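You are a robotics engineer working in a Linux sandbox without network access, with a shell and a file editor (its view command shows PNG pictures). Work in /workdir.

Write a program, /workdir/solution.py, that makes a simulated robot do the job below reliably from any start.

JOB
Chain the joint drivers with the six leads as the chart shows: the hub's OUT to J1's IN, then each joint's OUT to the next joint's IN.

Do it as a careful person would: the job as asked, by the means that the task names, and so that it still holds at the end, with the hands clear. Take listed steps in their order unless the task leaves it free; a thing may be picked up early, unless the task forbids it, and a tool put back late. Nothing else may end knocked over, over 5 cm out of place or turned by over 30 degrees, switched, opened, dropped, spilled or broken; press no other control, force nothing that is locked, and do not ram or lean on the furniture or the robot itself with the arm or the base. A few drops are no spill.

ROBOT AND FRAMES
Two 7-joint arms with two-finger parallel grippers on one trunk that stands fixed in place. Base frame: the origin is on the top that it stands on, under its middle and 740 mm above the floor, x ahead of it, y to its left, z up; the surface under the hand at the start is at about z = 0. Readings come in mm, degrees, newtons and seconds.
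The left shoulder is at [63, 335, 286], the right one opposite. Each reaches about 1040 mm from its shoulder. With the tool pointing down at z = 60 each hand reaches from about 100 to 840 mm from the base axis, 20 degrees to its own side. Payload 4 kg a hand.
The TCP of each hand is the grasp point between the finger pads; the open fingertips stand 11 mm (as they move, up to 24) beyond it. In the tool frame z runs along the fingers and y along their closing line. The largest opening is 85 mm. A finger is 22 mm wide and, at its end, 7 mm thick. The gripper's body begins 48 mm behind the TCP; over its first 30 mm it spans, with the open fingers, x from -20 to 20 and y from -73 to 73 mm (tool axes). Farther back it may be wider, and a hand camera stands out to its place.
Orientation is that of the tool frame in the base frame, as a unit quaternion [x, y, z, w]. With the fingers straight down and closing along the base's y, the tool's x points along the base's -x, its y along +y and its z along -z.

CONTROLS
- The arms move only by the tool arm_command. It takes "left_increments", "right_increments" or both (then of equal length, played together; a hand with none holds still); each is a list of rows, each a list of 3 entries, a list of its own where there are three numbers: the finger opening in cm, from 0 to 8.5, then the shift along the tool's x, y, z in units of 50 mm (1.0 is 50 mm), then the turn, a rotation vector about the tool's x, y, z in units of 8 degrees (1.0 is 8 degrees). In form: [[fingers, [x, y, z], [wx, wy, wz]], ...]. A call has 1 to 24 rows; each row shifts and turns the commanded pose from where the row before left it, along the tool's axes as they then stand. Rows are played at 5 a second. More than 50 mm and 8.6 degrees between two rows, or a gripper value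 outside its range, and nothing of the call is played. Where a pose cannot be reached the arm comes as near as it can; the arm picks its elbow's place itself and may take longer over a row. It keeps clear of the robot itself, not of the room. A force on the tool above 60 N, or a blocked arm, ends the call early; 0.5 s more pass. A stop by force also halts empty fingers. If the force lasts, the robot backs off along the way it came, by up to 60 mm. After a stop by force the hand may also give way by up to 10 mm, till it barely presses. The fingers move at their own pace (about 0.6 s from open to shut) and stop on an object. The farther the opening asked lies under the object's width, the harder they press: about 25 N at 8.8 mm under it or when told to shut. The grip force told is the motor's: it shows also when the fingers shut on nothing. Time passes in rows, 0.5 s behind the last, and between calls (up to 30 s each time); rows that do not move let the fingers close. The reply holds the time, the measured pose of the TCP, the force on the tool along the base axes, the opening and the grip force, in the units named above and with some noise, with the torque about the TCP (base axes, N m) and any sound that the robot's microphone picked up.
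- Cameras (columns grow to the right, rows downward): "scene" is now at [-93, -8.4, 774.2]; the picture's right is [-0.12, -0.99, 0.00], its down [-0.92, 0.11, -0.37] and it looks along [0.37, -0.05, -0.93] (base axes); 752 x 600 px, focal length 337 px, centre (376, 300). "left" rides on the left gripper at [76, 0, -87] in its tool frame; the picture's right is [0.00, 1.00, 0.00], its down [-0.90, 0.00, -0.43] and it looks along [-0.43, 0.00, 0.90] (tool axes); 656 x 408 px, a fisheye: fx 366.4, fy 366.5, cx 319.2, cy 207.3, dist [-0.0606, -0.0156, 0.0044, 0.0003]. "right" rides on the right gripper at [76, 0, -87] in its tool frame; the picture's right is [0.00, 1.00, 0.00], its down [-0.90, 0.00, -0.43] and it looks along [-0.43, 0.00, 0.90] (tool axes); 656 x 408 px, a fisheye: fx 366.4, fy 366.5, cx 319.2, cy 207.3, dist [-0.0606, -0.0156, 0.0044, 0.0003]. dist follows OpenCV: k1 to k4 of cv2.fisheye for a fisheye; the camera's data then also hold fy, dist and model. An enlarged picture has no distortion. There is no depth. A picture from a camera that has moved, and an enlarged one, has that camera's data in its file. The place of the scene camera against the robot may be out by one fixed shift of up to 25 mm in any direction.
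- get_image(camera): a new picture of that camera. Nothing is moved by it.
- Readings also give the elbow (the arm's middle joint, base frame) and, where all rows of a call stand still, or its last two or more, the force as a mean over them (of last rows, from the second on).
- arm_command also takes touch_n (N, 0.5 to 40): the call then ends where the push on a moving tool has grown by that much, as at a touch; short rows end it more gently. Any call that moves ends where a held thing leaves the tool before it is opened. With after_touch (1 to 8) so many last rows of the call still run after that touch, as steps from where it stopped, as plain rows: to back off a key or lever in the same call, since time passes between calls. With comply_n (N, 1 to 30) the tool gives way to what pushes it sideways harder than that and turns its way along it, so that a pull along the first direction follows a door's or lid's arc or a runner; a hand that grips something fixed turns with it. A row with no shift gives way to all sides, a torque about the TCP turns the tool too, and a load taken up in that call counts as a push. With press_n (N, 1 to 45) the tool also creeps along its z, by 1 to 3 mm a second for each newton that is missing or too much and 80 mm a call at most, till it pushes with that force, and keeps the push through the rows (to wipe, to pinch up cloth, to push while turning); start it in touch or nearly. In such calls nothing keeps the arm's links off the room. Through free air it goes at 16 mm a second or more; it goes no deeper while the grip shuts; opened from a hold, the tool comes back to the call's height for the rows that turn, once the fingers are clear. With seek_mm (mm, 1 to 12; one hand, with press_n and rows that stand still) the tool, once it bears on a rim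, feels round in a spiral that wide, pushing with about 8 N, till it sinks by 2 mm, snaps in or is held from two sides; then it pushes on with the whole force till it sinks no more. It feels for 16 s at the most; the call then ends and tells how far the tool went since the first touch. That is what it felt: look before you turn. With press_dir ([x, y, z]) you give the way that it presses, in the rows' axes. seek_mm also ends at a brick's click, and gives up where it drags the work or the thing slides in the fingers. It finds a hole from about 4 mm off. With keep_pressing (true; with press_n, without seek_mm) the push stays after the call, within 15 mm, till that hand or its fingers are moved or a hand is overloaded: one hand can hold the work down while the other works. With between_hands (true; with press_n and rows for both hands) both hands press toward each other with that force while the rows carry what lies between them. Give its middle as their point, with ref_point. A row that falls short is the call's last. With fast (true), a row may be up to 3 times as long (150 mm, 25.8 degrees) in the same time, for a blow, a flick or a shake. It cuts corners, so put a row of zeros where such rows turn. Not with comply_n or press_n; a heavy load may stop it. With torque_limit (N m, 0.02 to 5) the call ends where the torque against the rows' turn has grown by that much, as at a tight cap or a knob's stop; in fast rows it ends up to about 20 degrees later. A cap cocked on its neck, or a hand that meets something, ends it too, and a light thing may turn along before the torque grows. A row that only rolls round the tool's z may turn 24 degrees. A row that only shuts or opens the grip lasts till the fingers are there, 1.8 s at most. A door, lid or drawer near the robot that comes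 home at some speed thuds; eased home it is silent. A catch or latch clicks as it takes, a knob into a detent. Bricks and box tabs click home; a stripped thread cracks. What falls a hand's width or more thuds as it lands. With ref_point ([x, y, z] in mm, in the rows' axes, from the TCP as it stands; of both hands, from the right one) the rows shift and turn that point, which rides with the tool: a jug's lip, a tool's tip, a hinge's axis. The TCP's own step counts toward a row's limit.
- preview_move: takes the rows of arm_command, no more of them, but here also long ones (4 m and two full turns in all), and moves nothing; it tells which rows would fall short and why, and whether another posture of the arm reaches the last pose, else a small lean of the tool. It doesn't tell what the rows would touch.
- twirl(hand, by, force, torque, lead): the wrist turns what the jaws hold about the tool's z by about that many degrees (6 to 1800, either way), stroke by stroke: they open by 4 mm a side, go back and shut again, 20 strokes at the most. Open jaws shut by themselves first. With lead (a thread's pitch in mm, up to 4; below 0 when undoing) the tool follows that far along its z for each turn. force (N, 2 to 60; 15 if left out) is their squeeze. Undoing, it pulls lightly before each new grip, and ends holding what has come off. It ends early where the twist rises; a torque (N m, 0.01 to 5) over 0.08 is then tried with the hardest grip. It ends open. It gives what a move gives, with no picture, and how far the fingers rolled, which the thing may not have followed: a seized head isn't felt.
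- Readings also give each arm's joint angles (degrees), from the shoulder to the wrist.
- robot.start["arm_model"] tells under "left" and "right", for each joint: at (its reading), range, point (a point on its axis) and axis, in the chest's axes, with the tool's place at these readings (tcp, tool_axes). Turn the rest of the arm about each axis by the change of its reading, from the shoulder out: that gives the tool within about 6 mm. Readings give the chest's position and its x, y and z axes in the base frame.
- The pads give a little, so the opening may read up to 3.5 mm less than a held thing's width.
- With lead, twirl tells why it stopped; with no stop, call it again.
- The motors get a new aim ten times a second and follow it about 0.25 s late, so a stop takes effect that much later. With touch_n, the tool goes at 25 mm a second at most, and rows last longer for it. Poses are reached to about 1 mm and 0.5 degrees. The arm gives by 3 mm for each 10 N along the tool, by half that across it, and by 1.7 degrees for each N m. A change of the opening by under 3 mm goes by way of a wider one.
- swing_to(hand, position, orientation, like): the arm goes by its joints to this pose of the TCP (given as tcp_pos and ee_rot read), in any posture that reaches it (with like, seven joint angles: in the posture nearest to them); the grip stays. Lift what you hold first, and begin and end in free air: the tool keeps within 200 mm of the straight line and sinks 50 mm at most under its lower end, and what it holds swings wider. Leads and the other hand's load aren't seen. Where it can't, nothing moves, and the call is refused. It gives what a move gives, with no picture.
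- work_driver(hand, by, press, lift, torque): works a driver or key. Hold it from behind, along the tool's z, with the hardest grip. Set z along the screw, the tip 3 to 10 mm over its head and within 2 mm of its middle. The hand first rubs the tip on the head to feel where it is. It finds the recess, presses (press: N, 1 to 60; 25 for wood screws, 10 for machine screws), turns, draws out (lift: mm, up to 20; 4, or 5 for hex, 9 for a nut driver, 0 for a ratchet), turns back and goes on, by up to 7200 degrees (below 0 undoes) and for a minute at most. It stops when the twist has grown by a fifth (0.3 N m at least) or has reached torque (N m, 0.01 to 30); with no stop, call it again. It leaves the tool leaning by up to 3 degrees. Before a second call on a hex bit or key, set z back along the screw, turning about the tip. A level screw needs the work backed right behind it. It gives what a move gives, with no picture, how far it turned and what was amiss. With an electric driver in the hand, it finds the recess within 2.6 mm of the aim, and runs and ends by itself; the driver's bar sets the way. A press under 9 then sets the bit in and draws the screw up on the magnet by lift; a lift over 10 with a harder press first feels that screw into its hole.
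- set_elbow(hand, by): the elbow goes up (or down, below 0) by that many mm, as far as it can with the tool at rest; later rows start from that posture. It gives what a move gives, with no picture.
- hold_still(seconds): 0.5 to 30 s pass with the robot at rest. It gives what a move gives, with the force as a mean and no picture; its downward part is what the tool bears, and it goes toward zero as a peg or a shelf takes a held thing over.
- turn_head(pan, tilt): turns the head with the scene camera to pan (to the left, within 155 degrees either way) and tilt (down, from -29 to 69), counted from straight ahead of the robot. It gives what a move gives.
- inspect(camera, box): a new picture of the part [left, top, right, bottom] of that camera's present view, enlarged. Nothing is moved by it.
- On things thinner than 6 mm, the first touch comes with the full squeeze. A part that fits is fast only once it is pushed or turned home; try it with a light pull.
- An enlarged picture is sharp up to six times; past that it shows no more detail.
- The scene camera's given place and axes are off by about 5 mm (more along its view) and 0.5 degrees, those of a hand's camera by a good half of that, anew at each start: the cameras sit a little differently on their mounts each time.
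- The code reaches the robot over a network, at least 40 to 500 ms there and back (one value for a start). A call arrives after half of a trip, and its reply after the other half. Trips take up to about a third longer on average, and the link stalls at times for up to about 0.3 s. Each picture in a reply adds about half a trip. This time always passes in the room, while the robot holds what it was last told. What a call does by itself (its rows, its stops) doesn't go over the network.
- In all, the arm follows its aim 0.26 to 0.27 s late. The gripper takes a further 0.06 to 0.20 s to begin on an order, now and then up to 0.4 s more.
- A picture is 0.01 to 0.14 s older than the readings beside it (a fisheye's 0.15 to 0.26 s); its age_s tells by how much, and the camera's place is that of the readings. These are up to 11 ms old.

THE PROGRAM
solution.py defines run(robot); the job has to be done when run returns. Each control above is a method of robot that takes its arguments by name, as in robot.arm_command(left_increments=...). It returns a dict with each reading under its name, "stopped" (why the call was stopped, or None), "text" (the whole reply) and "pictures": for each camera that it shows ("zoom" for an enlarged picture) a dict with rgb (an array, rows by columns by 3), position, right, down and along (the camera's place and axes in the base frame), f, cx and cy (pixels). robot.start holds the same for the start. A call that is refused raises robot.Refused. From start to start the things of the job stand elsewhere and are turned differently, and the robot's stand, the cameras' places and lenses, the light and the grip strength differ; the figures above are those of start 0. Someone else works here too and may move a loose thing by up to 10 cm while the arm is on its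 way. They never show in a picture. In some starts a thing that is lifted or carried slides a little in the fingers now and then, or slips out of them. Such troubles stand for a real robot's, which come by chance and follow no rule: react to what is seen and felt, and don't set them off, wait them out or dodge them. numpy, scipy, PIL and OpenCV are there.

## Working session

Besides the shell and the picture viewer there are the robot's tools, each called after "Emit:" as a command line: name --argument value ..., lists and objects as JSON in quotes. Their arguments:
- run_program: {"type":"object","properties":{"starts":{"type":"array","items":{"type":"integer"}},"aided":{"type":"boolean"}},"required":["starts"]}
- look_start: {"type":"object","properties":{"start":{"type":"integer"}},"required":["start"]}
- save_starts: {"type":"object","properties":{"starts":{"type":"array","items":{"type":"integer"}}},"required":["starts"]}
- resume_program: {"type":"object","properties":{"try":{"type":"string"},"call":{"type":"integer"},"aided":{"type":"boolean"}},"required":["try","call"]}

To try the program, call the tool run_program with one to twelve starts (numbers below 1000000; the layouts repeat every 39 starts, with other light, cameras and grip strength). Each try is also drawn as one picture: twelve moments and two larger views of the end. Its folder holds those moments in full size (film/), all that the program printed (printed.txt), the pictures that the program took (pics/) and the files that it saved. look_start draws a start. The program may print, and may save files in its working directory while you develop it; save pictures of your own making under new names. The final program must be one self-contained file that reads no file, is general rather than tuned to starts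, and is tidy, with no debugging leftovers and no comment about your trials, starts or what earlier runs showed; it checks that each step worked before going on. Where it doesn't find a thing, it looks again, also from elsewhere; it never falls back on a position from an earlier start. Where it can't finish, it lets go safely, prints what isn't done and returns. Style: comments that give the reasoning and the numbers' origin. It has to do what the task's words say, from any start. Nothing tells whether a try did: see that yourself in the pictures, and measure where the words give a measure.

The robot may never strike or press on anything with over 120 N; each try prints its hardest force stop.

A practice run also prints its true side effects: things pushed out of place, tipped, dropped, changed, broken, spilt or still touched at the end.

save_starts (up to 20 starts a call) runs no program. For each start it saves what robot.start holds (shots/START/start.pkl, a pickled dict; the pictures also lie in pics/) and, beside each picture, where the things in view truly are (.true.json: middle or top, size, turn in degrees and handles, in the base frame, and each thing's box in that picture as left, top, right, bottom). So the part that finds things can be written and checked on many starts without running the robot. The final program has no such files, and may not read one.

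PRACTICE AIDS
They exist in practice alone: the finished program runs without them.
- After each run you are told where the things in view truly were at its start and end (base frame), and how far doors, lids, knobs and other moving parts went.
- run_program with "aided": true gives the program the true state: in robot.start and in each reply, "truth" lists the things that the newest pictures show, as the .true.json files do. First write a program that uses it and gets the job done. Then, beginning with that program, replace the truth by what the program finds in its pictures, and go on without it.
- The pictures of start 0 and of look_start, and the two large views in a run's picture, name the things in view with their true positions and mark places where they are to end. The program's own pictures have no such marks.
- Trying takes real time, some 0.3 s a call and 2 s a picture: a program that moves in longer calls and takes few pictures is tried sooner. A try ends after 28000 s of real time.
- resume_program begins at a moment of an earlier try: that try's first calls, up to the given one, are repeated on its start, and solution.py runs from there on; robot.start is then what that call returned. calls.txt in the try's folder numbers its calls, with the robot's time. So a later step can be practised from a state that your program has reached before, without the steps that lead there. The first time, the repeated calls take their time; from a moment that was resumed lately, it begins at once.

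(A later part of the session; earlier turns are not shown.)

```bash
cd /workdir && cat src/p2_see.py
```

```text
# ---------------------------------------------------------------------------- seeing

class Picture:
    """One picture with its camera; shift corrects the camera's given place."""

    def __init__(self, data, shift=(0.0, 0.0, 0.0)):
        self.data = data
        self.rgb = np.asarray(data["rgb"])
        self.eye = np.asarray(data["position"], float) + shift
        self.axes = np.array([data["right"], data["down"], data["along"]], float)

    def pixel(self, points):
        d = self.data
        x, y, z = np.moveaxis((np.asarray(points, float) - self.eye) @ self.axes.T, -1, 0)
        if d.get("dist") is None:
            scale = 1.0 / np.maximum(z, 1e-6)
        else:
            radius = np.maximum(np.hypot(x, y), 1e-9)
            angle = np.minimum(np.arctan2(radius, z), 1.3)
            scale = angle * np.polyval([*d["dist"][::-1], 1.0], angle ** 2) / radius
        return np.stack([d["cx"] + d["f"] * x * scale,
                         d["cy"] + (d.get("fy") or d["f"]) * y * scale], -1)

    def sample(self, points):
        """The colours at a grid of points, and which of the points the picture shows."""
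        uv = self.pixel(points).astype(np.float32)
        rgb = cv2.remap(self.rgb, uv[..., 0], uv[..., 1], cv2.INTER_LINEAR)
        height, width = self.rgb.shape[:2]
        seen = (uv >= 1).all(-1) & (uv[..., 0] < width - 2) & (uv[..., 1] < height - 2)
        return rgb.astype(np.float32), seen & rgb.any(-1)


class Plan:
    """A picture redrawn from straight above on a level plane: ahead is up, left is left."""

    def __init__(self, picture, middle, size, step, yaw=0.0):
        self.eye, self.step = picture.eye, step
        self.ahead, self.left = turn("z", yaw).T[:2]
        self.corner = np.asarray(middle, float) + (size[0] * self.ahead + size[1] * self.left) / 2
        rows, columns = np.mgrid[:int(size[0] / step) + 1, :int(size[1] / step) + 1]
        self.points = self.point(columns, rows)
        self.rgb, self.seen = picture.sample(self.points)

    def point(self, column, row):
        return self.corner - self.step * (np.multiply.outer(row, self.ahead)
                                          + np.multiply.outer(column, self.left))

    def cell(self, points):
        """Where points at any height show in the plan, as (column, row)."""
        rays = np.asarray(points, float) - self.eye
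        on_plane = self.eye + rays * ((self.corner[2] - self.eye[2]) / rays[..., 2:])
        return (self.corner - on_plane) @ np.array([self.left, self.ahead]).T / self.step

    def hide(self, points):
        """Leave out what lies within the outline of these points."""
        mask = np.zeros(self.seen.shape, np.uint8)
        cv2.fillConvexPoly(mask, cv2.convexHull(self.cell(points).round().astype(np.int32)), 1)
        self.seen &= mask == 0


def tint(rgb):
    """Two colour ratios and the brightness, as logarithms; the 6 calms the grain in the dark."""
    log = np.log(rgb + 6.0)
    return np.stack([log[..., 0] - log[..., 1], log[..., 2] - log[..., 1], log.mean(-1)], -1)


def wood_tint(picture, row):
    """The tint of the bench, which fills most of the strip in front of the boxes."""
    plan = Plan(picture, row.point(-120.0, 0.0, 0.0), (200, 700), 3.0, row.yaw)
    values = tint(plan.rgb[plan.seen])
    brownish = (values[:, 0] > 0.05) & (values[:, 0] < 0.4) & (values[:, 1] < -0.08)
    return np.median(values[brownish] if brownish.sum() > 50 else values, axis=0)


def colour_shares(rgb, seen, wood):
    """For each colour, how surely each sample shows it (0 to 1)."""
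    values = (tint(rgb) - wood).astype(np.float32)
    distances = []
    for pale, deep in np.array(list(COLOURS.values()), np.float32):
        offset, span = values[..., :2] - pale, deep - pale
        along = np.clip(offset @ span / (span @ span), 0, 1)
        distances.append(((offset - along[..., None] * span) ** 2).sum(-1))
    weights = np.exp((np.min(distances, axis=0) - distances) / (2 * 0.07 ** 2))
    shares = dict(zip(COLOURS, weights / weights.sum(0) * seen))
    # The fingers, the mast and the hub are as colourless as the white lead, but far darker.
    shares["white"] = shares["white"] * np.clip((values[..., 2] + 0.7) / 0.3, 0, 1)
    return shares


class Row:
    """The row of boxes: the middle of its front on the bench, its yaw, its labels from the left."""

    def __init__(self, middle, yaw, labels):
        self.middle, self.yaw, self.labels = np.array([*middle[:2], 0.0]), yaw, labels

    def point(self, ahead, left, z):
        return self.middle + turn("z", self.yaw) @ [ahead, left, z]

    def local(self, point):
        return (np.asarray(point) - self.middle) @ turn("z", self.yaw)

    def aside(self, socket):
        box, port = socket
        offset = 0.0 if box == "HUB" else SOCKET_ASIDE if port == "IN" else -SOCKET_ASIDE
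        return (3 - self.labels.index(box)) * BOX_PITCH + offset

    def seated(self, socket, colour=None):
        """A plug as it sits when it is home in this socket."""
        return Plug(colour, *self.point(0.0, self.aside(socket), SOCKET_Z), self.yaw, 1.0)


def label_templates():
    lines = [line.split() for line in FONT.strip().splitlines()]
    hub, letter, *digits = [np.array([[c == "#" for c in line] for line in glyph], np.float32)
                            for glyph in zip(*lines)]
    # The hub's print is light on dark, the drivers' is dark on orange.
    images = [hub] + [1 - np.hstack([letter, digit]) for digit in digits]
    templates = []
    for image in images:
        margin = 30 - image.shape[1]
        image = np.pad(np.kron(image, np.ones((2, 2), np.float32)), ((1, 1), (margin, margin)),
                       constant_values=float(image is not hub))
        templates.append(cv2.GaussianBlur(image, (0, 0), 1.0))
    return templates


def read_row(picture):
    """Find the seven labels in a scene picture. Returns a rough Row, or None."""
    templates = label_templates()
    for yaw in (0, 8, -8, 16, -16, 24, -24):
        plan = Plan(picture, (320.0, -50.0, BOX_TOP), (400, 1100), 1.0, yaw)
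        red = plan.rgb[..., 0] * plan.seen
        matches = np.array([cv2.matchTemplate(red, t, cv2.TM_CCOEFF_NORMED) for t in templates])
        best, spots, scores = matches.max(0), [], []
        for _ in BOXES:
            r, c = np.unravel_index(best.argmax(), best.shape)
            spots.append(plan.point(c + 29.5, r + 16.5))
            scores.append(matches[:, max(r - 3, 0):r + 4, max(c - 5, 0):c + 6].max((1, 2)))
            best[max(r - 30, 0):r + 31, max(c - 55, 0):c + 56] = -1
        order = np.argsort(-np.array(spots) @ plan.left)
        spots, scores = np.array(spots)[order], np.array(scores)[order]
        # Each label occurs once, which settles look-alikes such as 5 and 6.
        slots, names = linear_sum_assignment(-scores)
        stride, middle = np.polyfit(3 - np.arange(7), spots, 1)
        astray = spots - middle - np.outer(3 - np.arange(7), stride)
        if (scores[slots, names].min() > 0.6 and np.abs(astray).max() < 6
                and abs(np.linalg.norm(stride) - BOX_PITCH) < 6):
            yaw = np.degrees(np.arctan2(-stride[0], stride[1]))
            return Row(middle - LABEL_BEHIND_FACE * turn("z", yaw)[:, 0], yaw,
                       [BOXES[n] for n in names])
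    return None


def mount_error(picture, tcp, axes):
    """How far a hand camera really is from its given place, in tool axes, or None.

    The shut fingers show as two grey strips with a dark seam 2 mm wide between them.
    The seam's end is a known point of the tool, so what it seems to be off is the camera's.
    """
    y, z = np.meshgrid(np.arange(-16, 16, 0.1), SEAM_END + np.arange(-28, 20, 0.1))
    rgb, _ = picture.sample(tcp + np.stack([np.full_like(y, PAD_HALF), y, z], -1) @ axes.T)
    light = tint(rgb)[..., 2]
    strip = cv2.blur(light, (41, 1))
    contrast = np.minimum(np.roll(strip, 31, 1), np.roll(strip, -31, 1)) - cv2.blur(light, (19, 1))
    column = 55 + contrast[:200, 55:-55].mean(0).argmax()
    level = np.median(contrast[:200, column])
    if level < 0.2:
        return None
    end = np.cumsum(np.clip(contrast[:, column], 0, level) - level / 2).argmax()
    error = np.array([0.0, -y[0, column], SEAM_END - z[end, 0]])
    # One point tells nothing about a shift along the line of sight.
    sight = np.array([PAD_HALF, 0.0, SEAM_END]) - (picture.eye - tcp) @ axes
    return error - sight * (error @ sight) / (sight @ sight)


def find_sockets(picture, row):
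    """The drivers' sockets in a picture taken from above the row, as {socket: place}.

    They show as dark rectangles on orange. The whole pattern is first slid over the
    picture, since the rough row may be 35 mm out; then each rectangle is centred.
    """
    here = row.local(picture.eye)
    plan = Plan(picture, row.point(0.0, here[1], SOCKET_Z), (120, 340), 0.25, row.yaw)
    light = np.log(plan.rgb[..., 0] + 6.0)
    slope = -here[0] / (here[2] - SOCKET_Z)
    size = (np.array([SOCKET_SIZE[0], SOCKET_SIZE[1] * slope]) / plan.step).astype(int) | 1
    inside = cv2.blur(light, tuple(size))
    sides = [np.roll(cv2.blur(light, box), sign * shift, axis) for sign in (-1, 1)
             for box, shift, axis in (((9, size[1]), size[0] // 2 + 8, 1), ((size[0], 5), size[1] // 2 + 5, 0))]
    darker = np.clip(np.min(sides, axis=0) - inside, 0, 1.5) * plan.seen
    sockets = [(box, port) for box in BOXES[1:] for port in ("IN", "OUT")
               if abs(row.aside((box, port)) - here[1]) < 120]
    if len(sockets) < 2:
        return {}
    cells = [plan.cell(place(row.seated(s))).round().astype(int) for s in sockets]
    reach, wide = int(40 / plan.step), cv2.dilate(darker, np.ones((9, 9)))
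    votes = sum(wide[r - reach:r + reach + 1, c - reach:c + reach + 1] for c, r in cells)
    slide = np.array(np.unravel_index(votes.argmax(), votes.shape))[::-1] - reach
    found = {}
    for socket, (c, r) in zip(sockets, cells + slide):
        patch = darker[r - 14:r + 15, c - 14:c + 15]
        if patch.max() > 0.3:
            rows, columns = np.nonzero(patch > 0.85 * patch.max())
            found[socket] = plan.point(c - 14 + columns.mean(), r - 14 + rows.mean())
    return found


def fit_row(row, sightings):
    """The row laid through (socket, place) pairs, or None if they are too few or disagree."""
    for _ in range(3):
        if len(sightings) < 4:
            return None
        asides = np.array([row.aside(socket) for socket, _ in sightings])
        places = np.array([point[:2] for _, point in sightings])
        stride = np.polyfit(asides, places, 1)[0]
        stride /= np.linalg.norm(stride)
        middles = places - np.outer(asides, stride)
        astray = np.linalg.norm(middles - np.median(middles, axis=0), axis=1)
        if astray.max() < 2.5:
            return Row(middles.mean(0), np.degrees(np.arctan2(-stride[0], stride[1])), row.labels)
        sightings = [s for s, miss in zip(sightings, astray) if miss < astray.max()]
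    return None


def corners(part):
    rear, front, rear_w, front_w, rear_h, front_h = part
    return np.array([(x, side * w, up * h) for x, w, h in ((rear, rear_w, rear_h), (front, front_w, front_h))
                     for side in (-1, 1) for up in (-1, 1)])


def on_plug(plug, points):
    """Points given in the plug's axes, in the base frame."""
    c, s = np.cos(np.radians(plug.heading)), np.sin(np.radians(plug.heading))
    return np.asarray(points, float) @ [[c, s, 0], [-s, c, 0], [0, 0, 1]] + place(plug)


def body_middle(plug):
    return on_plug(plug, [-12.0, 0.0, 0.0])


def gap(plug, other):
    return float(np.linalg.norm((body_middle(plug) - body_middle(other))[:2]))


class PlugFinder:
    """Lays the outline of a plug, as the camera would see it, over the colours of a plan."""

    PARTS = np.array([corners(part) for part in (NOSE, BODY, BOOT, TAIL)])
    HALO = corners((-24.0, 4.0, 12.5, 12.5, 6.5, 6.5))

    def __init__(self, plan, wood):
        self.plan = plan
        self.shares = colour_shares(plan.rgb, plan.seen, wood)

    def outline(self, plug, shapes):
        """Masks of the shapes in a window round the plug, and that window."""
        cells = self.plan.cell(on_plug(plug, shapes))
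        limit = self.plan.seen.shape[::-1]
        low = np.clip(np.floor(cells.min((0, 1))).astype(int) - 1, 0, np.subtract(limit, 1))
        high = np.clip(np.ceil(cells.max((0, 1))).astype(int) + 2, low + 1, limit)
        masks = []
        for shape in cells:
            # Drawn three times as fine and shrunk, so that the fit moves by less than a cell.
            fine = np.zeros(3 * (high - low)[::-1], np.uint8)
            hull = cv2.convexHull(np.round((shape - low) * 48 + 16).astype(np.int32))
            cv2.fillConvexPoly(fine, hull, 255, shift=4)
            masks.append(cv2.resize(fine, tuple(high - low), interpolation=cv2.INTER_AREA)
                         .astype(np.float32) / 255)
        return masks, np.s_[low[1]:high[1], low[0]:high[0]]

    def evidence(self, plug):
        """Square mm that speak for this pose: lead colour on the body, bare metal on the nose."""
        (nose, *rest), window = self.outline(plug, self.PARTS)
        coloured = np.max(rest, axis=0)
        own, wood, metal = (self.shares[name][window] for name in (plug.colour, "wood", "white"))
        nose_fit = metal - wood - (own if plug.colour != "white" else 0)
        total = (coloured * (own - wood)).sum() + 0.7 * (nose * (1 - coloured) * nose_fit).sum()
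        return total * self.plan.step ** 2

    def refine(self, plug, finest):
        """Nudge the plug forward, sideways and round its middle while the evidence grows."""
        best, stride = self.evidence(plug), 2.0
        while stride >= finest:
            moved = False
            for forward, left, swing in ((1, 0, 0), (0, 1, 0), (0, 0, 1)):
                for size in (stride, -stride):
                    # 3 degrees round the body's middle, 12 mm back, are 0.63 mm at the origin.
                    x, y, _ = on_plug(plug, [forward * size, (left + 0.63 * swing) * size, 0])
                    trial = plug._replace(x=x, y=y, heading=wrap(plug.heading + 3 * swing * size))
                    value = self.evidence(trial)
                    if value > best:
                        plug, best, moved = trial, value, True
                        break
            if not moved:
                stride /= 2
        return plug

    def rate(self, plug):
        """The plug with its score: 1 if its colour fills body and boot and the bench surrounds it."""
        (nose, body, boot, _, halo), window = self.outline(plug, np.vstack([self.PARTS, [self.HALO]]))
        own, wood = self.shares[plug.colour][window], self.shares["wood"][window]
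        others = sum(self.shares[name][window] for name in LEADS if name != plug.colour)

        def mean(mask, values):
            return (mask * values).sum() / max(mask.sum(), 1.0)

        rim = halo * (1 - np.max([nose, body, boot], axis=0))
        return plug._replace(score=float(
            mean(body, own + 0.5 * others) - mean(rim, 1 - wood - others)
            - 0.25 * mean(nose * (1 - body), wood) - 0.3 * mean(boot * (1 - body), 1 - own - others)))

    def find(self, colour, finest=0.5):
        """All plugs of this colour that lie on the plan's plane, the surest first."""
        plan, own = self.plan, self.shares[colour]
        # A body fills a 12 mm square, which no cable does, but not a 40 mm one.
        small, large = (cv2.blur(own, (int(mm / plan.step) | 1,) * 2) for mm in (12, 40))
        thick = np.where(large < 0.62, small, 0)
        found = []
        for _ in range(10):
            r, c = np.unravel_index(thick.argmax(), thick.shape)
            if thick[r, c] < 0.55:
                break
            cv2.circle(thick, (int(c), int(r)), int(14 / plan.step), 0, -1)
            guesses = [Plug(colour, *(plan.point(c, r) + ahead * turn("z", heading)[:, 0]), heading, 0.0)
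                       for heading in range(-180, 180, 20) for ahead in (6, 12, 18)]
            # The two ends look much alike, above all on the white plug, so both ways round are fitted.
            first = max(guesses, key=self.evidence)
            second = max((g for g in guesses if abs(wrap(g.heading - first.heading)) > 120), key=self.evidence)
            found.append(self.rate(max((self.refine(g, finest) for g in (first, second)), key=self.evidence)))
        plugs = []
        for plug in sorted(found, key=lambda p: -p.score):
            if plug.score > 0.45 and all(gap(plug, other) > 14 for other in plugs):
                plugs.append(plug)
        return plugs

    def clutter(self, plug, rear, front, half_width):
        """Square mm of other leads and plugs in a strip along the plug, apart from the plug itself."""
        # The plug's own outline is taken 2 mm wide all round, for its blurred edge.
        swollen = np.array([corners(np.add(part, (-2, 2, 2, 2, 0, 0)))
                            for part in (NOSE, BODY, BOOT, (-75.0, -34.0, 6.0, 2.0, 2.0, 2.0))])
        strip = corners((rear, front, half_width, half_width, 0.0, 0.0))
        (strip, *parts), window = self.outline(plug, np.vstack([[strip], swollen]))
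        inside = np.max(parts, axis=0)
        # The nose is colourless and mirrors what is near, so white on the plug itself doesn't count.
        total = sum(self.shares[name][window] * (1 - inside if name in (plug.colour, "white") else 1)
                    for name in LEADS)
        return float((strip * total).sum() * self.plan.step ** 2)

    def room(self, spot):
        """0 if a plug laid on this spot has bare bench round it for the fingers, more the less it has."""
        (area,), window = self.outline(spot, corners((-40.0, 14.0, 24.0, 24.0, 0.0, 0.0))[None])
        free = self.shares["wood"][window] + 0.7 * self.shares[spot.colour][window] + 0.7 * ~self.plan.seen[window]
        return 40 * float((area * (1 - free)).sum() / area.sum()) if area.sum() > 100 else 12.0
```

```bash
cd /workdir && cat src/p3_arm.py src/dev.py
```

```text
# ---------------------------------------------------------------------------- moving

class GaveUp(Exception):
    """The job can't go on; the message says why."""


Pose = namedtuple("Pose", "point yaw pitch")


def tool_axes(pose):
    """Fingers down and closing along y, then leant so that the wrist goes ahead, then yawed."""
    return turn("z", pose.yaw) @ turn("y", pose.pitch) @ np.diag([-1.0, 1.0, -1.0])


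def shifted(pose, by):
    return pose._replace(point=np.add(pose.point, by))


def drawn_back(pose, mm):
    return shifted(pose, -mm * tool_axes(pose)[:, 2])


class Arm:
    """One arm with its gripper and camera. Every move starts from the measured pose."""

    def __init__(self, job, hand):
        self.job, self.hand = job, hand
        self.side = 1 if hand == "left" else -1
        self.opening = 85.0
        self.camera_error = None
        model = job.robot.start["arm_model"][hand]
        joints = np.array(model["point"], float)
        self.shoulder = joints[1] + job.robot.start["chest position"]
        self.wrist_length = np.linalg.norm(model["tcp"] - joints[5])

    def reading(self, name):
        return np.array(self.job.readings[f"{self.hand}_{name}"], float)

    @property
    def point(self):
        return self.reading("tcp_pos")

    @property
    def axes(self):
        return Rotation.from_quat(self.reading("ee_rot")).as_matrix()

    @property
    def width(self):
        return float(self.reading("grip_width"))

    @property
    def pose(self):
        axes = self.axes
        yaw = np.degrees(np.arctan2(-axes[0, 1], axes[1, 1]))
        along = turn("z", -yaw) @ axes[:, 2]
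        return Pose(self.point, yaw, np.degrees(np.arctan2(-along[0], -along[2])))

    def unwound(self, yaw):
        """The last joint can't pass its stop, which lies a quarter turn toward the other arm."""
        return wrap(yaw - 90 * self.side) + 90 * self.side

    def may_reach(self, pose):
        """A first sieve. The elbow bends from 2 to 145 degrees: 245 to 733 mm from shoulder to wrist."""
        wrist = drawn_back(pose, self.wrist_length).point
        return 250 < np.linalg.norm(wrist - self.shoulder) < 731

    def rows(self, path, step, swing):
        """Rows along straight lines through the poses of the path."""
        rows, start, point, axes = [], self.pose, self.point, self.axes
        for goal in path:
            a, b = (np.array([*p.point, self.unwound(p.yaw), p.pitch]) for p in (start, goal))
            count = int(max(np.linalg.norm(b[:3] - a[:3]) / step, np.linalg.norm(b[3:] - a[3:]) / swing)) + 1
            for between in np.linspace(a, b, count + 1)[1:]:
                new_axes = tool_axes(Pose(between[:3], *between[3:]))
                twist = Rotation.from_matrix(axes.T @ new_axes).as_rotvec(degrees=True)
                rows.append([self.opening / 10, ((between[:3] - point) @ axes / 50).tolist(),
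                             (twist / 8).tolist()])
                point, axes = between[:3], new_axes
            start = goal
        return rows

    def still(self, count):
        return [[self.opening / 10, [0.0] * 3, [0.0] * 3]] * count

    def play(self, rows, **options):
        """Play rows, 24 to a call. False if something stopped them."""
        for first in range(0, len(rows), 24):
            if self.job.call("arm_command", **{f"{self.hand}_increments": rows[first:first + 24]},
                             **options)["stopped"]:
                return False
        return True

    def allows(self, *path):
        rows = self.rows(path, 2000, 100)
        return "fall short" not in self.job.robot.preview_move(**{f"{self.hand}_increments": rows})["text"]

    def go(self, *path, step=35, **options):
        return self.play(self.rows(path, step, 7) + self.still(1), **options)

    def settle(self, pose, within=0.6):
        """Take out what is left after a long move. True if the hand is at the pose."""
        for _ in range(3):
            twist = Rotation.from_matrix(self.axes.T @ tool_axes(pose)).magnitude()
            if np.linalg.norm(self.point - pose.point) < within and np.degrees(twist) < 0.7:
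                break
            if np.linalg.norm(self.point - pose.point) > 15 or not self.go(pose):
                return False
        return np.linalg.norm(self.point - pose.point) < 2.5

    def fingers(self, opening):
        self.opening = opening
        self.play(self.still(4))

    def rise(self, z):
        if self.point[2] < z - 5:
            self.go(shifted(self.pose, [0, 0, z - self.point[2]]))

    def swing(self, pose, like):
        """Change posture in free air. False if the robot refuses."""
        try:
            self.job.call("swing_to", hand=self.hand, position=[float(v) for v in pose.point], like=like,
                          orientation=Rotation.from_matrix(tool_axes(pose)).as_quat().tolist())
        except self.job.robot.Refused:
            return False
        return np.linalg.norm(self.point - pose.point) < 20

    def park(self):
        """Out to the arm's own side, clear of the other arm and of the scene camera's view."""
        # A swing may sink by 50 mm, and the chart is 270 mm tall.
        self.rise(380)
        return any(self.swing(Pose((x, 600 * self.side, 380), 90 * self.side, 0), [-45, 10, 0, 80, 0, 90, 135])
                   for x in (330, 260, 400))

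    def unpark(self):
        """In front of the trunk, elbow up."""
        return any(self.swing(Pose((x, 0, 340), 0, 0), [60, 10, 0, 100, 0, 70, 120]) for x in (230, 280))

    def picture(self, around=None, size=120):
        """A picture from the hand's camera, whole or enlarged round a point."""
        shift = np.zeros(3) if self.camera_error is None else self.axes @ self.camera_error
        picture = Picture(self.job.robot.get_image(camera=self.hand)["pictures"][self.hand], shift)
        return picture if around is None else self.job.enlarge(self.hand, picture, [around], size / 2)

    def calibrate(self):
        self.fingers(0.0)
        error = mount_error(self.picture(self.point + self.axes @ [PAD_HALF, 0, 5]), self.point, self.axes)
        if error is not None and np.linalg.norm(error) < 10:
            self.camera_error = error

    def finger_outlines(self):
        """For each finger, points round its pad and round its links."""
        inner = self.width / 2
        pad = [(x, y, z) for x in (-13, 13) for y in (inner - 2, inner + 16) for z in (TIP + 2, -30)]
        links = [(x, y, z) for x in (-22, 22) for y in (inner - 6, inner + 45) for z in (-13, -50)]
        return [self.point + np.multiply(part, (1, side, 1)) @ self.axes.T
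                for part in (pad, links) for side in (-1, 1)]


class Grip(namedtuple("Grip", "back pitch reverse")):
    """A way to hold a plug: how far behind its origin the fingertips close, how far the wrist
    leans toward its nose, and whether the hand's camera is ahead of the fingers."""

    # The hand's outline in tool axes: pads, finger links, the gripper's body and the wrist
    # as (half x, half y, z), and the corners of the camera's housing.
    SECTIONS = [(11, 20, TIP), (11, 27, 15), (11, 27, 0), (19.5, 40, -14.5), (20, 60, -48),
                (45, 60, -78), (45, 45, -130), (48, 48, -200), (48, 48, -310), (48, 48, -360)]
    OUTLINE = np.array([(a * x, b * y, z) for x, y, z in SECTIONS for a in (-1, 1) for b in (-1, 1)]
                       + [(x, y, z) for x in (55, 105) for y in (-30, 30) for z in (-70, -115)], float)

    @property
    def on_body(self):
        return 8 < self.back < 25

    def pose(self, plug):
        # Upright tips stop 5 mm over the bench and so pass over a 4 mm cable that lies there.
        # A leaning pad dips with one corner; the boot and the cable itself need lower tips.
        height = max(5.0 if self.back < 25 else 1.5, 2.0 + PAD_HALF * np.sin(np.radians(abs(self.pitch))))
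        tips = on_plug(plug, [-self.back, 0.0, height - LYING_Z])
        pose = Pose(tips, plug.heading + 180, -self.pitch) if self.reverse else Pose(tips, plug.heading, self.pitch)
        return drawn_back(pose, TIP)

    def clears(self, plug, row):
        """Whether the hand, holding the plug there, stays off the boxes and the chart behind them."""
        pose = self.pose(plug)
        points = pose.point + self.OUTLINE @ tool_axes(pose).T
        points = np.linspace(points[:-4], points[4:], 6).reshape(-1, 3)
        ahead, left, z = row.local(points).T
        in_boxes = (ahead > -0.5) & (ahead < 65) & (np.abs(left) < 325) & (z < BOX_TOP + 2)
        # The chart stands 124 mm behind the boxes' fronts and leans back.
        in_chart = (ahead > 110 + 0.45 * z) & (z < 290)
        return not (in_boxes | in_chart | (z < 0.5)).any()




# ======================= DEV ONLY =======================
import pickle, time, traceback, builtins
np.set_printoptions(precision=1, suppress=True, linewidth=250)
_LOG = open('dev.log', 'w')
def _log(*a):
    builtins.print(*a, file=_LOG, flush=True)
def print(*a):
    _log('PRINT', *a)
def _f(v):
    if isinstance(v, Plug): return f'{(v.colour or "-")[:3]}({v.x:.1f},{v.y:.1f},{v.z:.0f},h{v.heading:.1f},s{v.score:.2f})'
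    if isinstance(v, Pose): return f'P({v.point[0]:.1f},{v.point[1]:.1f},{v.point[2]:.1f},y{v.yaw:.0f},p{v.pitch:.0f})'
    if isinstance(v, Grip): return 'G'+str(tuple(v))
    if isinstance(v, Arm): return v.hand
    if isinstance(v, (PlugFinder, Picture, Job)): return '_'
    if isinstance(v, Row): return f'Row({v.middle},{v.yaw:.2f})'
    if isinstance(v, (list, tuple)): return '[' + ' '.join(map(_f, v)) + ']'
    if isinstance(v, (float, np.floating)): return f'{v:.1f}'
    return str(v)
class _Robot:
    def __init__(s, r):
        s._r = r; s.start = r.start; s.Refused = r.Refused; s.n = 0; s.t = 0; s.stops = []; s.pops = 0
    def __getattr__(s, name):
        fn = getattr(s._r, name)
        def call(**kw):
            s.n += 1
            try: r = fn(**kw)
            except s.Refused as e:
                _log(f'   #{s.n} {name} REFUSED {e}'); raise
            h = kw.get('hand') or ('left' if 'left_increments' in kw else 'right')
            if 't' in r and h + '_tcp_pos' in r:
                s.t = r['t']
                extra = [l for l in r['text'].split('\n') if not l.startswith(('t:', 'left', 'right', 'chest', 'head'))]
                s.pops += 'pop' in r['text']
                _log(f'   #{s.n} t{r["t"]:.0f} {name[:5]} {h[0]}', {k: v for k, v in kw.items() if k in ('touch_n', 'press_n', 'seek_mm')} or '', np.array(r[h + '_tcp_pos']), 'F', np.array(r[h + '_contact_force']), 'w', r[h + '_grip_width'], 'q', np.round(r[h + '_joint angles']).astype(int), r['stopped'] or '', ' / '.join(extra)[:200])
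            elif name == 'preview_move':
                _log(f'   #{s.n} preview {h[0]}', r['text'][:200].replace('\n', ' / '))
            else:
                _log(f'   #{s.n} {name} {kw}')
                if r.get('truth'):
                    pickle.dump(r['truth'], open(f'truth{s.n:03d}.pkl', 'wb'))
            return r
        return call
_count = {}
def _trace(cls, name):
    fn = getattr(cls, name)
    def w(*a, **k):
        _log('>', name, *map(_f, a[1:]))
        r = fn(*a, **k)
        _log('<', name, _f(r))
        _count[name] = _count.get(name, 0) + 1
        return r
    setattr(cls, name, w)
for _n in DEV_TRACE:
    if hasattr(Job, _n): _trace(Job, _n)
_run = run
_init = Job.__init__
def _keep(self, robot):
    global _job
    _job = self; _init(self, robot)
Job.__init__ = _keep
def run(robot):
    r = _Robot(robot)
    try:
        _run(r)
    except Exception:
        _log(traceback.format_exc()); builtins.print(traceback.format_exc()[-600:])
    try:
        _log('ROW', _f(_job.row), [a.camera_error for a in _job.arms])
        z = robot.inspect(camera='scene', box=[200, 190, 560, 450])['pictures']['zoom']['rgb']
        cv2.imwrite('end.png', np.asarray(z)[:, :, ::-1])
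    except Exception:
        _log(traceback.format_exc())
    builtins.print('seated', len(_job.seated), 'pops', r.pops, _count)
```

```bash
cd /workdir && cat src/p4_job.py
```

```text
# ---------------------------------------------------------------------------- the job

class Job:
    # Loose plugs travel with their axis this high: over the seated ones and their cables.
    CARRY_Z = 72.0

    def __init__(self, robot):
        self.robot, self.readings = robot, robot.start
        self.arms = [Arm(self, "right"), Arm(self, "left")]
        self.arm = None         # the arm at work; the other one is parked
        self.row = None
        self.loose = {colour: [] for colour in LEADS}   # the loose plugs as last seen
        self.seated = {}        # socket: colour of the plug that is home in it
        self.leads = {}         # link: colour of its lead
        self.sounds = []

    def call(self, control, **arguments):
        self.readings = getattr(self.robot, control)(**arguments)
        self.sounds += [line for line in self.readings["text"].splitlines() if line.startswith("heard")]
        return self.readings

    def heard(self, sound):
        return any(sound in line for line in self.sounds)

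    def enlarge(self, camera, picture, points, margin):
        """An enlarged picture of the part of this one that holds the points."""
        pixels, size = picture.pixel(points), picture.rgb.shape[1::-1]
        low = np.clip(pixels.min(0) - margin, 0, np.subtract(size, 40))
        high = np.clip(pixels.max(0) + margin, low + 40, size)
        reply = self.robot.inspect(camera=camera, box=[int(v) for v in (*low, *high)])
        return Picture(reply["pictures"]["zoom"], picture.eye - picture.data["position"])

    def use(self, arm):
        """Bring this arm in, after parking the other."""
        if arm is self.arm:
            return
        if self.arm is not None and not self.arm.park():
            raise GaveUp(f"the {self.arm.hand} arm can't get out of the way")
        self.arm = arm
        if not arm.unpark():
            raise GaveUp(f"the {arm.hand} arm can't get to the bench")
        for y in (0, -60, 60):
            if arm.camera_error is None:
                arm.go(Pose((200, y, 240), 0, 0))
                arm.calibrate()

    def arm_for(self, y):
        """An arm that can look at this part of the bench: each works best across the trunk."""
        if self.arm is not None and -400 < y * self.arm.side < 260:
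            return self.arm
        return self.arms[0] if y > 0 else self.arms[1]

    def hover(self, pose):
        """Go to a pose high over the bench, rising first."""
        self.arm.rise(min(pose.point[2], 120))
        if not self.arm.allows(pose):
            self.arm.rise(300)
            self.arm.unpark()
        self.arm.go(pose)

    # ------------------------------------------------------------------ finding things

    def find_row(self):
        """Read the labels with the scene camera, then measure the sockets with a hand's camera."""
        for head in (None, (0, 62), (-20, 55), (20, 55)):
            if head:
                self.call("turn_head", pan=head[0], tilt=head[1])
            whole = Picture(self.robot.get_image(camera="scene")["pictures"]["scene"])
            bench = [(x, y, 0) for x in (0, 400) for y in (-480, 380)]
            scene = self.enlarge("scene", whole, bench, 5)
            rough = read_row(scene) or read_row(whole)
            if rough:
                break
        else:
            raise GaveUp("the labels of the boxes can't be read")
        self.row, sightings = rough, []
        self.use(self.arm_for(rough.seated(LINKS[0][0]).y))
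        self.arm.opening = 85.0
        # Over the boxes' fronts the sockets show in the middle of the picture, clear of the fingers.
        for height in (150, 190):
            for y in (-110, 30, 170):
                y = -y * self.arm.side
                self.hover(Pose(rough.point(-10, y - rough.middle[1], height), rough.yaw, 0))
                sightings += find_sockets(self.arm.picture(), rough).items()
            self.row = fit_row(rough, sightings)
            if self.row:
                break
        else:
            raise GaveUp("the sockets can't be made out")
        # The row also shows how far the scene camera is out, so its picture gives the leads' places.
        scene.eye = scene.eye + self.row.middle - rough.middle
        finder = self.finder(scene, (90, -50), (380, 1000))
        for colour in LEADS:
            self.loose[colour] = finder.find(colour, 1.0)[:2]
        self.overview = finder

    def finder(self, picture, middle, size, step=1.0):
        """A PlugFinder for the bench, blind to the boxes, the seated plugs, the fingers and the robot's feet."""
        plan = Plan(picture, (*middle, LYING_Z), size, step)
        plan.hide([self.row.point(x, y, z) for x in (0, 65) for y in (-320, 320) for z in (0, BOX_TOP)])
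        for socket in self.seated:
            plan.hide(on_plug(self.row.seated(socket), corners((-36, 0, 10, 10, 8, 8))))
        ring = np.array([turn("z", angle)[:, 0] for angle in range(0, 360, 30)])
        for foot in ((0, 0, 0), (60, 330, 0), (60, -330, 0)):
            plan.hide(np.vstack([foot + 50 * ring, foot + 50 * ring + (0, 0, 30)]))
        if picture.eye[2] < 600:
            for outline in self.arm.finger_outlines():
                plan.hide(outline)
        return PlugFinder(plan, wood_tint(picture, self.row))

    def survey(self, y, x=180, pitch=15):
        """Look at the bench from 220 mm up. Leaning, the camera looks nearly straight down."""
        self.use(self.arm_for(y))
        self.arm.opening = 85.0
        y = self.arm.side * np.clip(y * self.arm.side, -300, 200)
        self.hover(Pose((x, y, 220), 0, pitch))
        return self.finder(self.arm.picture(), (110, y), (380, 520))

    def locate(self, colour, expected):
        """The loose plugs of a lead and the view that shows them; it looks further till it has one."""
        wanted = 2 - list(self.seated.values()).count(colour)
        sweep = sorted(range(-300, 301, 150), key=lambda y: abs(y - expected))
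        views = ([(expected, 180, 15)] + [(y, 180, 15) for y in sweep[:3]]
                 + [(y, self.row.middle[0] - 10, 0) for y in sweep] + [(y, 190, 35) for y in sweep])
        for view in views:
            finder = self.survey(*view)
            plugs = finder.find(colour)[:wanted]
            if plugs:
                self.loose[colour] = plugs
                return plugs, finder
        raise GaveUp(f"no loose {colour} plug can be found")

    def choose_lead(self, link):
        """The free lead for this link, such that all leads still to come travel least."""
        links = [other for other in LINKS if other not in self.leads]
        colours = [colour for colour in LEADS if colour not in self.leads.values()]

        def travel(colour, other):
            middle = np.mean([self.row.seated(socket).y for socket in other])
            return abs(np.mean([p.y for p in self.loose[colour]]) - middle) if self.loose[colour] else 300.0

        _, choice = linear_sum_assignment([[travel(c, other) ** 2 for c in colours] for other in links])
        return colours[choice[links.index(link)]]

    def depth_in(self, socket, colour):
        """How far the plug in this socket stands out from home, or None if there is none."""
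        home = self.row.seated(socket, colour)
        picture = self.arm.picture()
        plan = Plan(picture, body_middle(home), (90, 60), 0.5, home.heading)
        finder = PlugFinder(plan, wood_tint(picture, self.row))

        def drawn_out(mm):
            return Plug(colour, *on_plug(home, [-mm, 0, 0]), home.heading, 0.0)

        out = max(np.arange(-2, 14, 0.5), key=lambda mm: finder.evidence(drawn_out(mm)))
        (body,), window = finder.outline(drawn_out(out), finder.PARTS[1:2])
        filled = (body * finder.shares[colour][window]).sum() / body.sum()
        return float(out) if filled > 0.55 else None

    # ------------------------------------------------------------------ handling a plug

    def grips(self, plug, finder):
        """The grips for a lying plug with their costs, the best first."""
        options = []
        for back in (14, 17, 20, 23, 40, 48, 2):
            across = finder.clutter(plug, -back - 13, -back + 13, 9)
            beside = finder.clutter(plug, -back - 12, -back + 12, 19)
            cost = across / 8 + beside / 60 + {40: 6, 48: 7, 2: 6}.get(back, (back - 14) / 6)
            options += [(cost + abs(pitch) / 10 + 3 * reverse, Grip(back, pitch, reverse))
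                        for pitch in (0, 10, -10, 20, -20, 30, 40, 50) for reverse in (False, True)]
        return [(cost, grip) for cost, grip in sorted(options) if grip.clears(plug, self.row)]

    def approach(self, grip, plug):
        """Poses from where the plug is seen closely down to its grasp."""
        return [drawn_back(grip.pose(plug), 80), grip.pose(plug)]

    def carry(self, grip, plug, goal):
        """Poses that lift a held plug, carry it and lower it to the goal."""
        lift = self.CARRY_Z - plug.z
        up = drawn_back(grip.pose(plug), lift) if grip.pitch > 20 else shifted(grip.pose(plug), [0, 0, lift])
        return [up, grip.pose(goal._replace(z=self.CARRY_Z)), grip.pose(goal)]

    def before(self, socket):
        """A plug lined up with the socket, its nose 5 mm short of it."""
        home = self.row.seated(socket)
        return Plug(None, *on_plug(home, [-17, 0, 0]), home.heading, 0.0)

    def inserts(self, arm, grip, socket):
        home = self.row.seated(socket)
        return (grip.on_body and grip.clears(home, self.row)
                and arm.may_reach(grip.pose(home)) and arm.may_reach(grip.pose(self.before(socket))))

    def plan(self, plugs, finder, socket):
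        """Choose plug, arm and grip, and whether that grip goes on to the socket or only fetches the plug."""
        options = []
        for plug in plugs:
            # Of two loose plugs the one on the socket's side goes first, so the lead doesn't cross itself.
            link = next(link for link in LINKS if socket in link)
            toward = np.sign(self.row.aside(socket) - sum(map(self.row.aside, link)) / 2)
            crossing = 3.0 * any((other.y - plug.y) * toward > 0 for other in plugs)
            for cost, grip in self.grips(plug, finder):
                for arm in self.arms:
                    if all(map(arm.may_reach, self.approach(grip, plug))):
                        total = cost + crossing + 1.2 * (arm is not self.arm)
                        if self.inserts(arm, grip, socket):
                            options.append((total, arm, plug, grip, True))
                        options.append((total + 8, arm, plug, grip, False))
        tried = set()
        for _, arm, plug, grip, direct in sorted(options, key=lambda option: option[0]):
            # Grips that differ only by a few mm along the plug stand or fall together.
            key = (arm.hand, plug, grip.pitch, grip.reverse, grip.on_body, direct)
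            if key in tried:
                continue
            tried.add(key)
            self.use(arm)
            path = self.approach(grip, plug)
            if direct:
                path += self.carry(grip, plug, self.before(socket)) + [grip.pose(self.row.seated(socket))]
            if arm.allows(*path):
                return plug, grip, direct
        raise GaveUp(f"no hand gets at the {plugs[0].colour} plug")

    def pick(self, plug, grip):
        """Look at the plug from close by and grip it. Returns the plug as gripped, or None."""
        arm = self.arm
        arm.opening = 28.0
        arm.go(self.approach(grip, plug)[0])
        finder = self.finder(arm.picture(), body_middle(plug)[:2], (150, 150), 0.5)
        near = [p for p in finder.find(plug.colour, 0.25)
                if gap(p, plug) < 15 and abs(wrap(p.heading - plug.heading)) < 25]
        if not near:
            return None
        plug = near[0]
        if finder.clutter(plug, -grip.back - 12, -grip.back + 12, 27) > 40:
            arm.opening = 21.0
        pose = grip.pose(plug)
        arm.go(drawn_back(pose, 25))
        arm.settle(drawn_back(pose, 25))
        if not arm.go(pose, step=5, touch_n=6) and arm.point[2] > pose.point[2] + 3:
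            return None
        arm.fingers(0.0)
        if grip.on_body and not 13.9 < arm.width < 16.5:
            arm.fingers(28.0)
            return None
        return plug

    def let_go(self):
        """Open just wide enough to fit between neighbouring plugs, and draw back."""
        self.arm.fingers(23.0)
        pose = self.arm.pose
        self.arm.go(drawn_back(pose, 20), step=10)
        self.arm.go(drawn_back(pose, 90))

    def insert(self, grip, socket):
        """Push the held plug, which stands before the socket, home. True if it snapped in."""
        arm, home = self.arm, grip.pose(self.row.seated(socket))
        forward = turn("z", self.row.yaw)[:, 0]
        self.sounds.clear()
        # The nose rubs with about 11 N and latches at about 20 N, at which the arm gives by 3 mm.
        arm.go(shifted(home, 6 * forward), step=2, touch_n=24)
        if not self.heard("snap"):
            arm.go(grip.pose(self.before(socket)), step=4)
            arm.play(arm.still(3), press_n=22, seek_mm=5, press_dir=(forward @ arm.axes).tolist())
        return self.heard("snap") and not self.heard("pop")

    def put_down(self, plug, grip, socket, finder):
        """Lay the held plug on a free spot from which one grip takes it on to the socket."""
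        options = []
        holds = [(arm, hold) for arm in self.arms for pitch in (0, 10, -10, 20)
                 for hold in (Grip(14, pitch, False), Grip(23, pitch, False)) if self.inserts(arm, hold, socket)]
        anchors = [self.row.seated(s) for s, colour in self.seated.items() if colour == plug.colour]
        for ahead in range(-40, -121, -20):
            for left in range(-320, 321, 15):
                spot = Plug(plug.colour, *self.row.point(ahead, left, LYING_Z), self.row.yaw, 0.0)
                leans = [abs(hold.pitch) for arm, hold in holds
                         if all(map(arm.may_reach, self.approach(hold, spot)))]
                # The cable between the boots is about 300 mm long.
                if (leans and spot.x > 135 and self.arm.may_reach(grip.pose(spot)) and grip.clears(spot, self.row)
                        and all(gap(spot, anchor) < 230 for anchor in anchors)):
                    options.append((finder.room(spot) + gap(spot, plug) / 60 + min(leans) / 10, spot))
        for _, spot in sorted(options)[:25]:
            path = self.carry(grip, plug, spot._replace(z=LYING_Z + 12))
            if self.arm.allows(*path):
                self.arm.go(*path, step=25)
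                break
        else:
            spot = plug._replace(z=LYING_Z)
        self.arm.go(grip.pose(spot._replace(z=LYING_Z + 1)), step=4, touch_n=5)
        self.let_go()
        self.loose[plug.colour] = [spot]

    def plug_in(self, socket, colour):
        for _ in range(10):
            known = self.loose[colour]
            plugs, finder = self.locate(colour, np.mean([p.y for p in known]) if known else self.row.seated(socket).y)
            plug, grip, direct = self.plan(plugs, finder, socket)
            held = self.pick(plug, grip)
            if held is None:
                self.arm.go(drawn_back(self.arm.pose, 60))
                continue
            if not direct:
                self.put_down(held, grip, socket, finder)
                continue
            arm, before = self.arm, self.before(socket)._replace(colour=colour)
            arm.go(*self.carry(grip, held, before), step=25)
            arm.settle(grip.pose(before))
            if arm.width < 10:
                self.let_go()
                continue
            if not self.insert(grip, socket):
                arm.go(grip.pose(before), step=4)
                self.put_down(before, grip, socket, finder)
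                continue
            arm.go(grip.pose(self.row.seated(socket)))
            self.let_go()
            out = self.depth_in(socket, colour)
            if out is not None and out < 3:
                self.seated[socket] = colour
                # The lead's other plug has been dragged along by roughly half of the way.
                others = [p for p in plugs if p is not plug] or [plug]
                self.loose[colour] = [p._replace(y=p.y + (before.y - plug.y) / 3) for p in others]
                print(*socket, "has the", colour, "plug")
                return
        raise GaveUp(f"the {colour} plug won't go into {' '.join(socket)}")

    def work(self):
        for arm in self.arms[::-1]:
            arm.park()
        self.find_row()
        for link in LINKS:
            self.leads[link] = self.choose_lead(link)
            for socket in link:
                self.plug_in(socket, self.leads[link])


def run(robot):
    job = Job(robot)
    try:
        job.work()
    except (GaveUp, robot.Refused) as reason:
        print("Stopped:", reason)
    if job.arm is not None:
        job.let_go()
        job.arm.park()
    missing = [" ".join(socket) for link in LINKS for socket in link if socket not in job.seated]
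    print("Not plugged: " + ", ".join(missing) if missing else "The chain is complete.")
```

```bash
cd /workdir && ls runs | tail -20 && ls runs/011_start36/pics | head -50 && ls runs/011_start36
```

```text
009_start35
009_start36
009_start8
009_start9
010_start0
010_start1
010_start13
010_start18
010_start25
010_start27
010_start31
010_start33
010_start35
010_start36
010_start8
010_start9
011_start0
011_start1
011_start25
011_start36
000_left.json
000_left.png
000_right.json
000_right.png
000_scene.json
000_scene.png
007_scene.json
007_scene.png
008_zoom.json
008_zoom.png
013_right.json
013_right.png
014_zoom.json
014_zoom.png
018_right.json
018_right.png
021_right.json
021_right.png
025_right.json
025_right.png
029_right.json
029_right.png
033_right.json
033_right.png
051_right.json
051_right.png
054_right.json
054_right.png
058_right.json
058_right.png
076_right.json
076_right.png
079_right.json
079_right.png
083_right.json
083_right.png
087_right.json
087_right.png
091_right.json
091_right.png
095_right.json
095_right.png
099_right.json
099_right.png
104_right.json
104_right.png
107_right.json
107_right.png
112_right.json
112_right.png
calls.txt
dev.log
end.png
film
film.png
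pics
printed.txt
solution.py
truth005.pkl
truth006.pkl
truth010.pkl
truth011.pkl
truth014.pkl
truth017.pkl
truth020.pkl
truth023.pkl
truth026.pkl
truth039.pkl
truth042.pkl
truth045.pkl
truth059.pkl
truth062.pkl
truth065.pkl
truth069.pkl
truth072.pkl
truth076.pkl
truth079.pkl
truth083.pkl
truth086.pkl
truth090.pkl
truth093.pkl
truth097.pkl
truth100.pkl
truth104.pkl
truth107.pkl
truth111.pkl
truth114.pkl
truth118.pkl
truth121.pkl
truth125.pkl
truth128.pkl
```

View /workdir/runs/011_start36/pics/079_right.png

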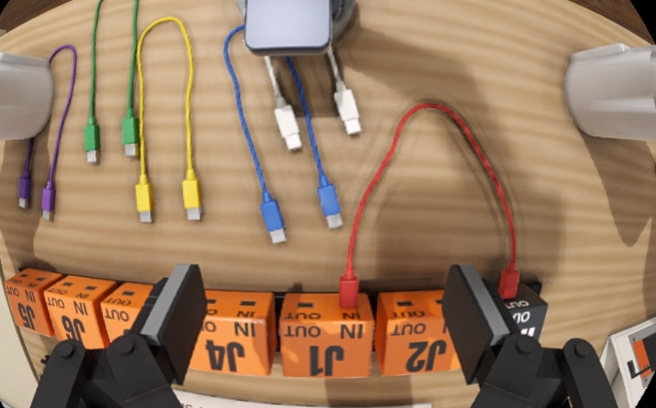

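```bash
cd /workdir && sed -n 60,130p runs/011_start36/dev.log | cut -c1-220; ls runs/011_start36/pics | grep png | tr '\n' ' '
```

```text
   #43 preview r every row is in reach
< plan [red(215.4,121.6,7,h-27.5,s0.83) G(17, 0, False) True]
> pick red(215.4,121.6,7,h-27.5,s0.83) G(17, 0, False)
   #44 t89 arm_c r  [200.  128.7 109. ] F [ 0.1 -0.1  0.9] w 27.4 q [75 36  3 96 -2 48 82]  
   #45 get_image {'camera': 'right'}
   #46 t91 arm_c r  [201.6 130.3  52.8] F [0.3 0.  0.5] w 27.4 q [74 41  2 98 -2 40 83]  
   #47 t93 arm_c r  [200.4 130.5  54.3] F [ 0.  -0.7  0.2] w 27.4 q [75 41  2 99 -2 40 82]  
   #48 t94 arm_c r  [200.6 129.6  52.9] F [0.3 0.7 0.2] w 27.4 q [74 41  2 98 -2 41 82]  
   #49 t95 arm_c r  [201.5 129.6  54.3] F [-0.2  0.1  0.2] w 27.4 q [74 41  2 98 -2 41 82]  
   #50 t97 arm_c r {'touch_n': 6} [200.4 130.4  27.9] F [-0.1 -0.6 -0.4] w 27.4 q [75 44  3 99 -4 37 84]  
   #51 t100 arm_c r  [200.4 130.4  27.9] F [0.5 1.3 0.4] w 14.9 q [ 75  44   4 100  -4  37  84]  
< pick red(216.0,122.2,7,h-26.8,s0.89)
   #52 t102 arm_c r  [232.8  43.3  62.3] F [0.4 0.2 0.4] w 14.9 q [ 62  34  -4 112   4  34 111]  
   #53 t104 arm_c r  [231.9  44.5  62. ] F [ 1.   0.2 -0.5] w 14.9 q [ 62  35  -4 111   4  34 111]  
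> insert G(17, 0, False) [J1 IN]
   #54 t107 arm_c r {'touch_n': 24} [247.9  44.3  61.7] F [-10.1  -1.1   2.1] w 14.9 q [ 59  35  -5 110   4  35 114]  heard: snap
< insert True
   #55 t108 arm_c r  [247.8  44.5  61.6] F [-12.8  -1.2   2.6] w 14.9 q [ 60  35  -5 110   4  35 113]  
   #56 t111 arm_c r  [247.8  44.5  61.6] F [ 0.5  0.4 -0.2] w 22.6 q [ 60  35  -5 110   4  35 113]  
   #57 t112 arm_c r  [255.9  44.7  81.5] F [0.1 1.  0.1] w 22.6 q [ 59  33  -5 110   5  37 113]  
   #58 t114 arm_c r  [247.6  44.6 151.7] F [0.6 0.5 0. ] w 22.6 q [ 58  26  -7 105   4  49 113]  
> depth_in [J1 IN] red
   #59 get_image {'camera': 'right'}
< depth_in 0.5
PRINT J1 IN has the red plug
< plug_in None
> plug_in [J1 OUT] white
> locate white 22.0
   #60 preview r every row is in reach
   #61 t117 arm_c r  [180.8  22.4 219.7] F [-0.6 -0.3 -0.5] w 84.8 q [ 51  20 -12 102 -10  66 122]  
   #62 get_image {'camera': 'right'}
< locate [[whi(109.5,46.2,7,h17.0,s0.82) whi(123.5,-4.9,7,h17.0,s0.75)] _]
> plan [whi(109.5,46.2,7,h17.0,s0.82) whi(123.5,-4.9,7,h17.0,s0.75)] _ [J1 OUT]
   #63 preview r every row is in reach
< plan [whi(123.5,-4.9,7,h17.0,s0.75) G(17, 0, False) True]
> pick whi(123.5,-4.9,7,h17.0,s0.75) G(17, 0, False)
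   #64 t122 arm_c r  [106.8 -10.2 110.3] F [ 0.2 -0.4  0.5] w 28.5 q [ 71  21 -14 125   8  35 107]  
   #65 get_image {'camera': 'right'}
< pick None
   #66 t124 arm_c r  [106.9 -10.6 169.2] F [-0.4  0.1  0.1] w 28.5 q [ 70  14 -14 120   4  47 111]  
> locate white 20.6
   #67 preview r every row is in reach
   #68 t127 arm_c r  [179.7  21.  220.6] F [ 0.1 -0.1  0.4] w 85.0 q [ 52  19 -11 102 -11  66 123]  
   #69 get_image {'camera': 'right'}
< locate [[whi(110.3,46.7,7,h17.0,s0.82) whi(124.4,-4.5,7,h17.0,s0.77)] _]
> plan [whi(110.3,46.7,7,h17.0,s0.82) whi(124.4,-4.5,7,h17.0,s0.77)] _ [J1 OUT]
   #70 preview r every row is in reach
< plan [whi(124.4,-4.5,7,h17.0,s0.77) G(17, 0, False) True]
> pick whi(124.4,-4.5,7,h17.0,s0.77) G(17, 0, False)
   #71 t131 arm_c r  [108.   -9.3 108.6] F [ 0.1 -0.4 -1. ] w 28.3 q [ 73  21 -10 125   7  34 108]  
   #72 get_image {'camera': 'right'}
< pick None
   #73 t133 arm_c r  [107.6  -9.7 168. ] F [0.4 0.  0.5] w 28.3 q [ 71  14 -13 120   4  46 111]  
> locate white 21.1
   #74 preview r every row is in reach
   #75 t136 arm_c r  [180.9  20.9 221. ] F [-0.9  1.1  0.2] w 84.8 q [ 55  19  -7 102 -12  66 125]  
   #76 get_image {'camera': 'right'}
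< locate [[whi(110.4,46.2,7,h17.0,s0.82) whi(124.0,-5.1,7,h17.0,s0.78)] _]
> plan [whi(110.4,46.2,7,h17.0,s0.82) whi(124.0,-5.1,7,h17.0,s0.78)] _ [J1 OUT]
   #77 preview r every row is in reach
< plan [whi(124.0,-5.1,7,h17.0,s0.78) G(17, 0, False) True]
> pick whi(124.0,-5.1,7,h17.0,s0.78) G(17, 0, False)
   #78 t141 arm_c r  [107.6  -9.8 108.5] F [-0.1  0.6  0.2] w 28.3 q [ 74  21  -9 125   6  34 110]  
   #79 get_image {'camera': 'right'}
< pick None
   #80 t144 arm_c r  [107.9  -9.3 168.3] F [-0.8  0.  -0.6] w 28.3 q [ 72  14 -11 120   4  47 112]  
> locate white 20.6
   #81 preview r every row is in reach
   #82 t146 arm_c r  [179.9  21.4 219.7] F [0.7 0.2 0.4] w 85.5 q [ 57  19  -5 102 -13  66 125]  
   #83 get_image {'camera': 'right'}
< locate [[whi(110.3,46.8,7,h17.0,s0.82) whi(123.5,-4.7,7,h17.0,s0.78)] _]
000_left.png 000_right.png 000_scene.png 007_scene.png 008_zoom.png 013_right.png 014_zoom.png 018_right.png 021_right.png 025_right.png 029_right.png 033_right.png 051_right.png 054_right.png 058_right.png 076_right.png 079_right.png 083_right.png 087_right.png 091_right.png 095_right.png 099_right.png 104_right.png 107_right.png 112_right.png 115_right.png 120_right.png 123_right.png 128_right.png 131_right.png 136_right.png 139_right.png 144_right.png 147_right.png 152_right.png 155_right.png 163_zoom.png 
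```

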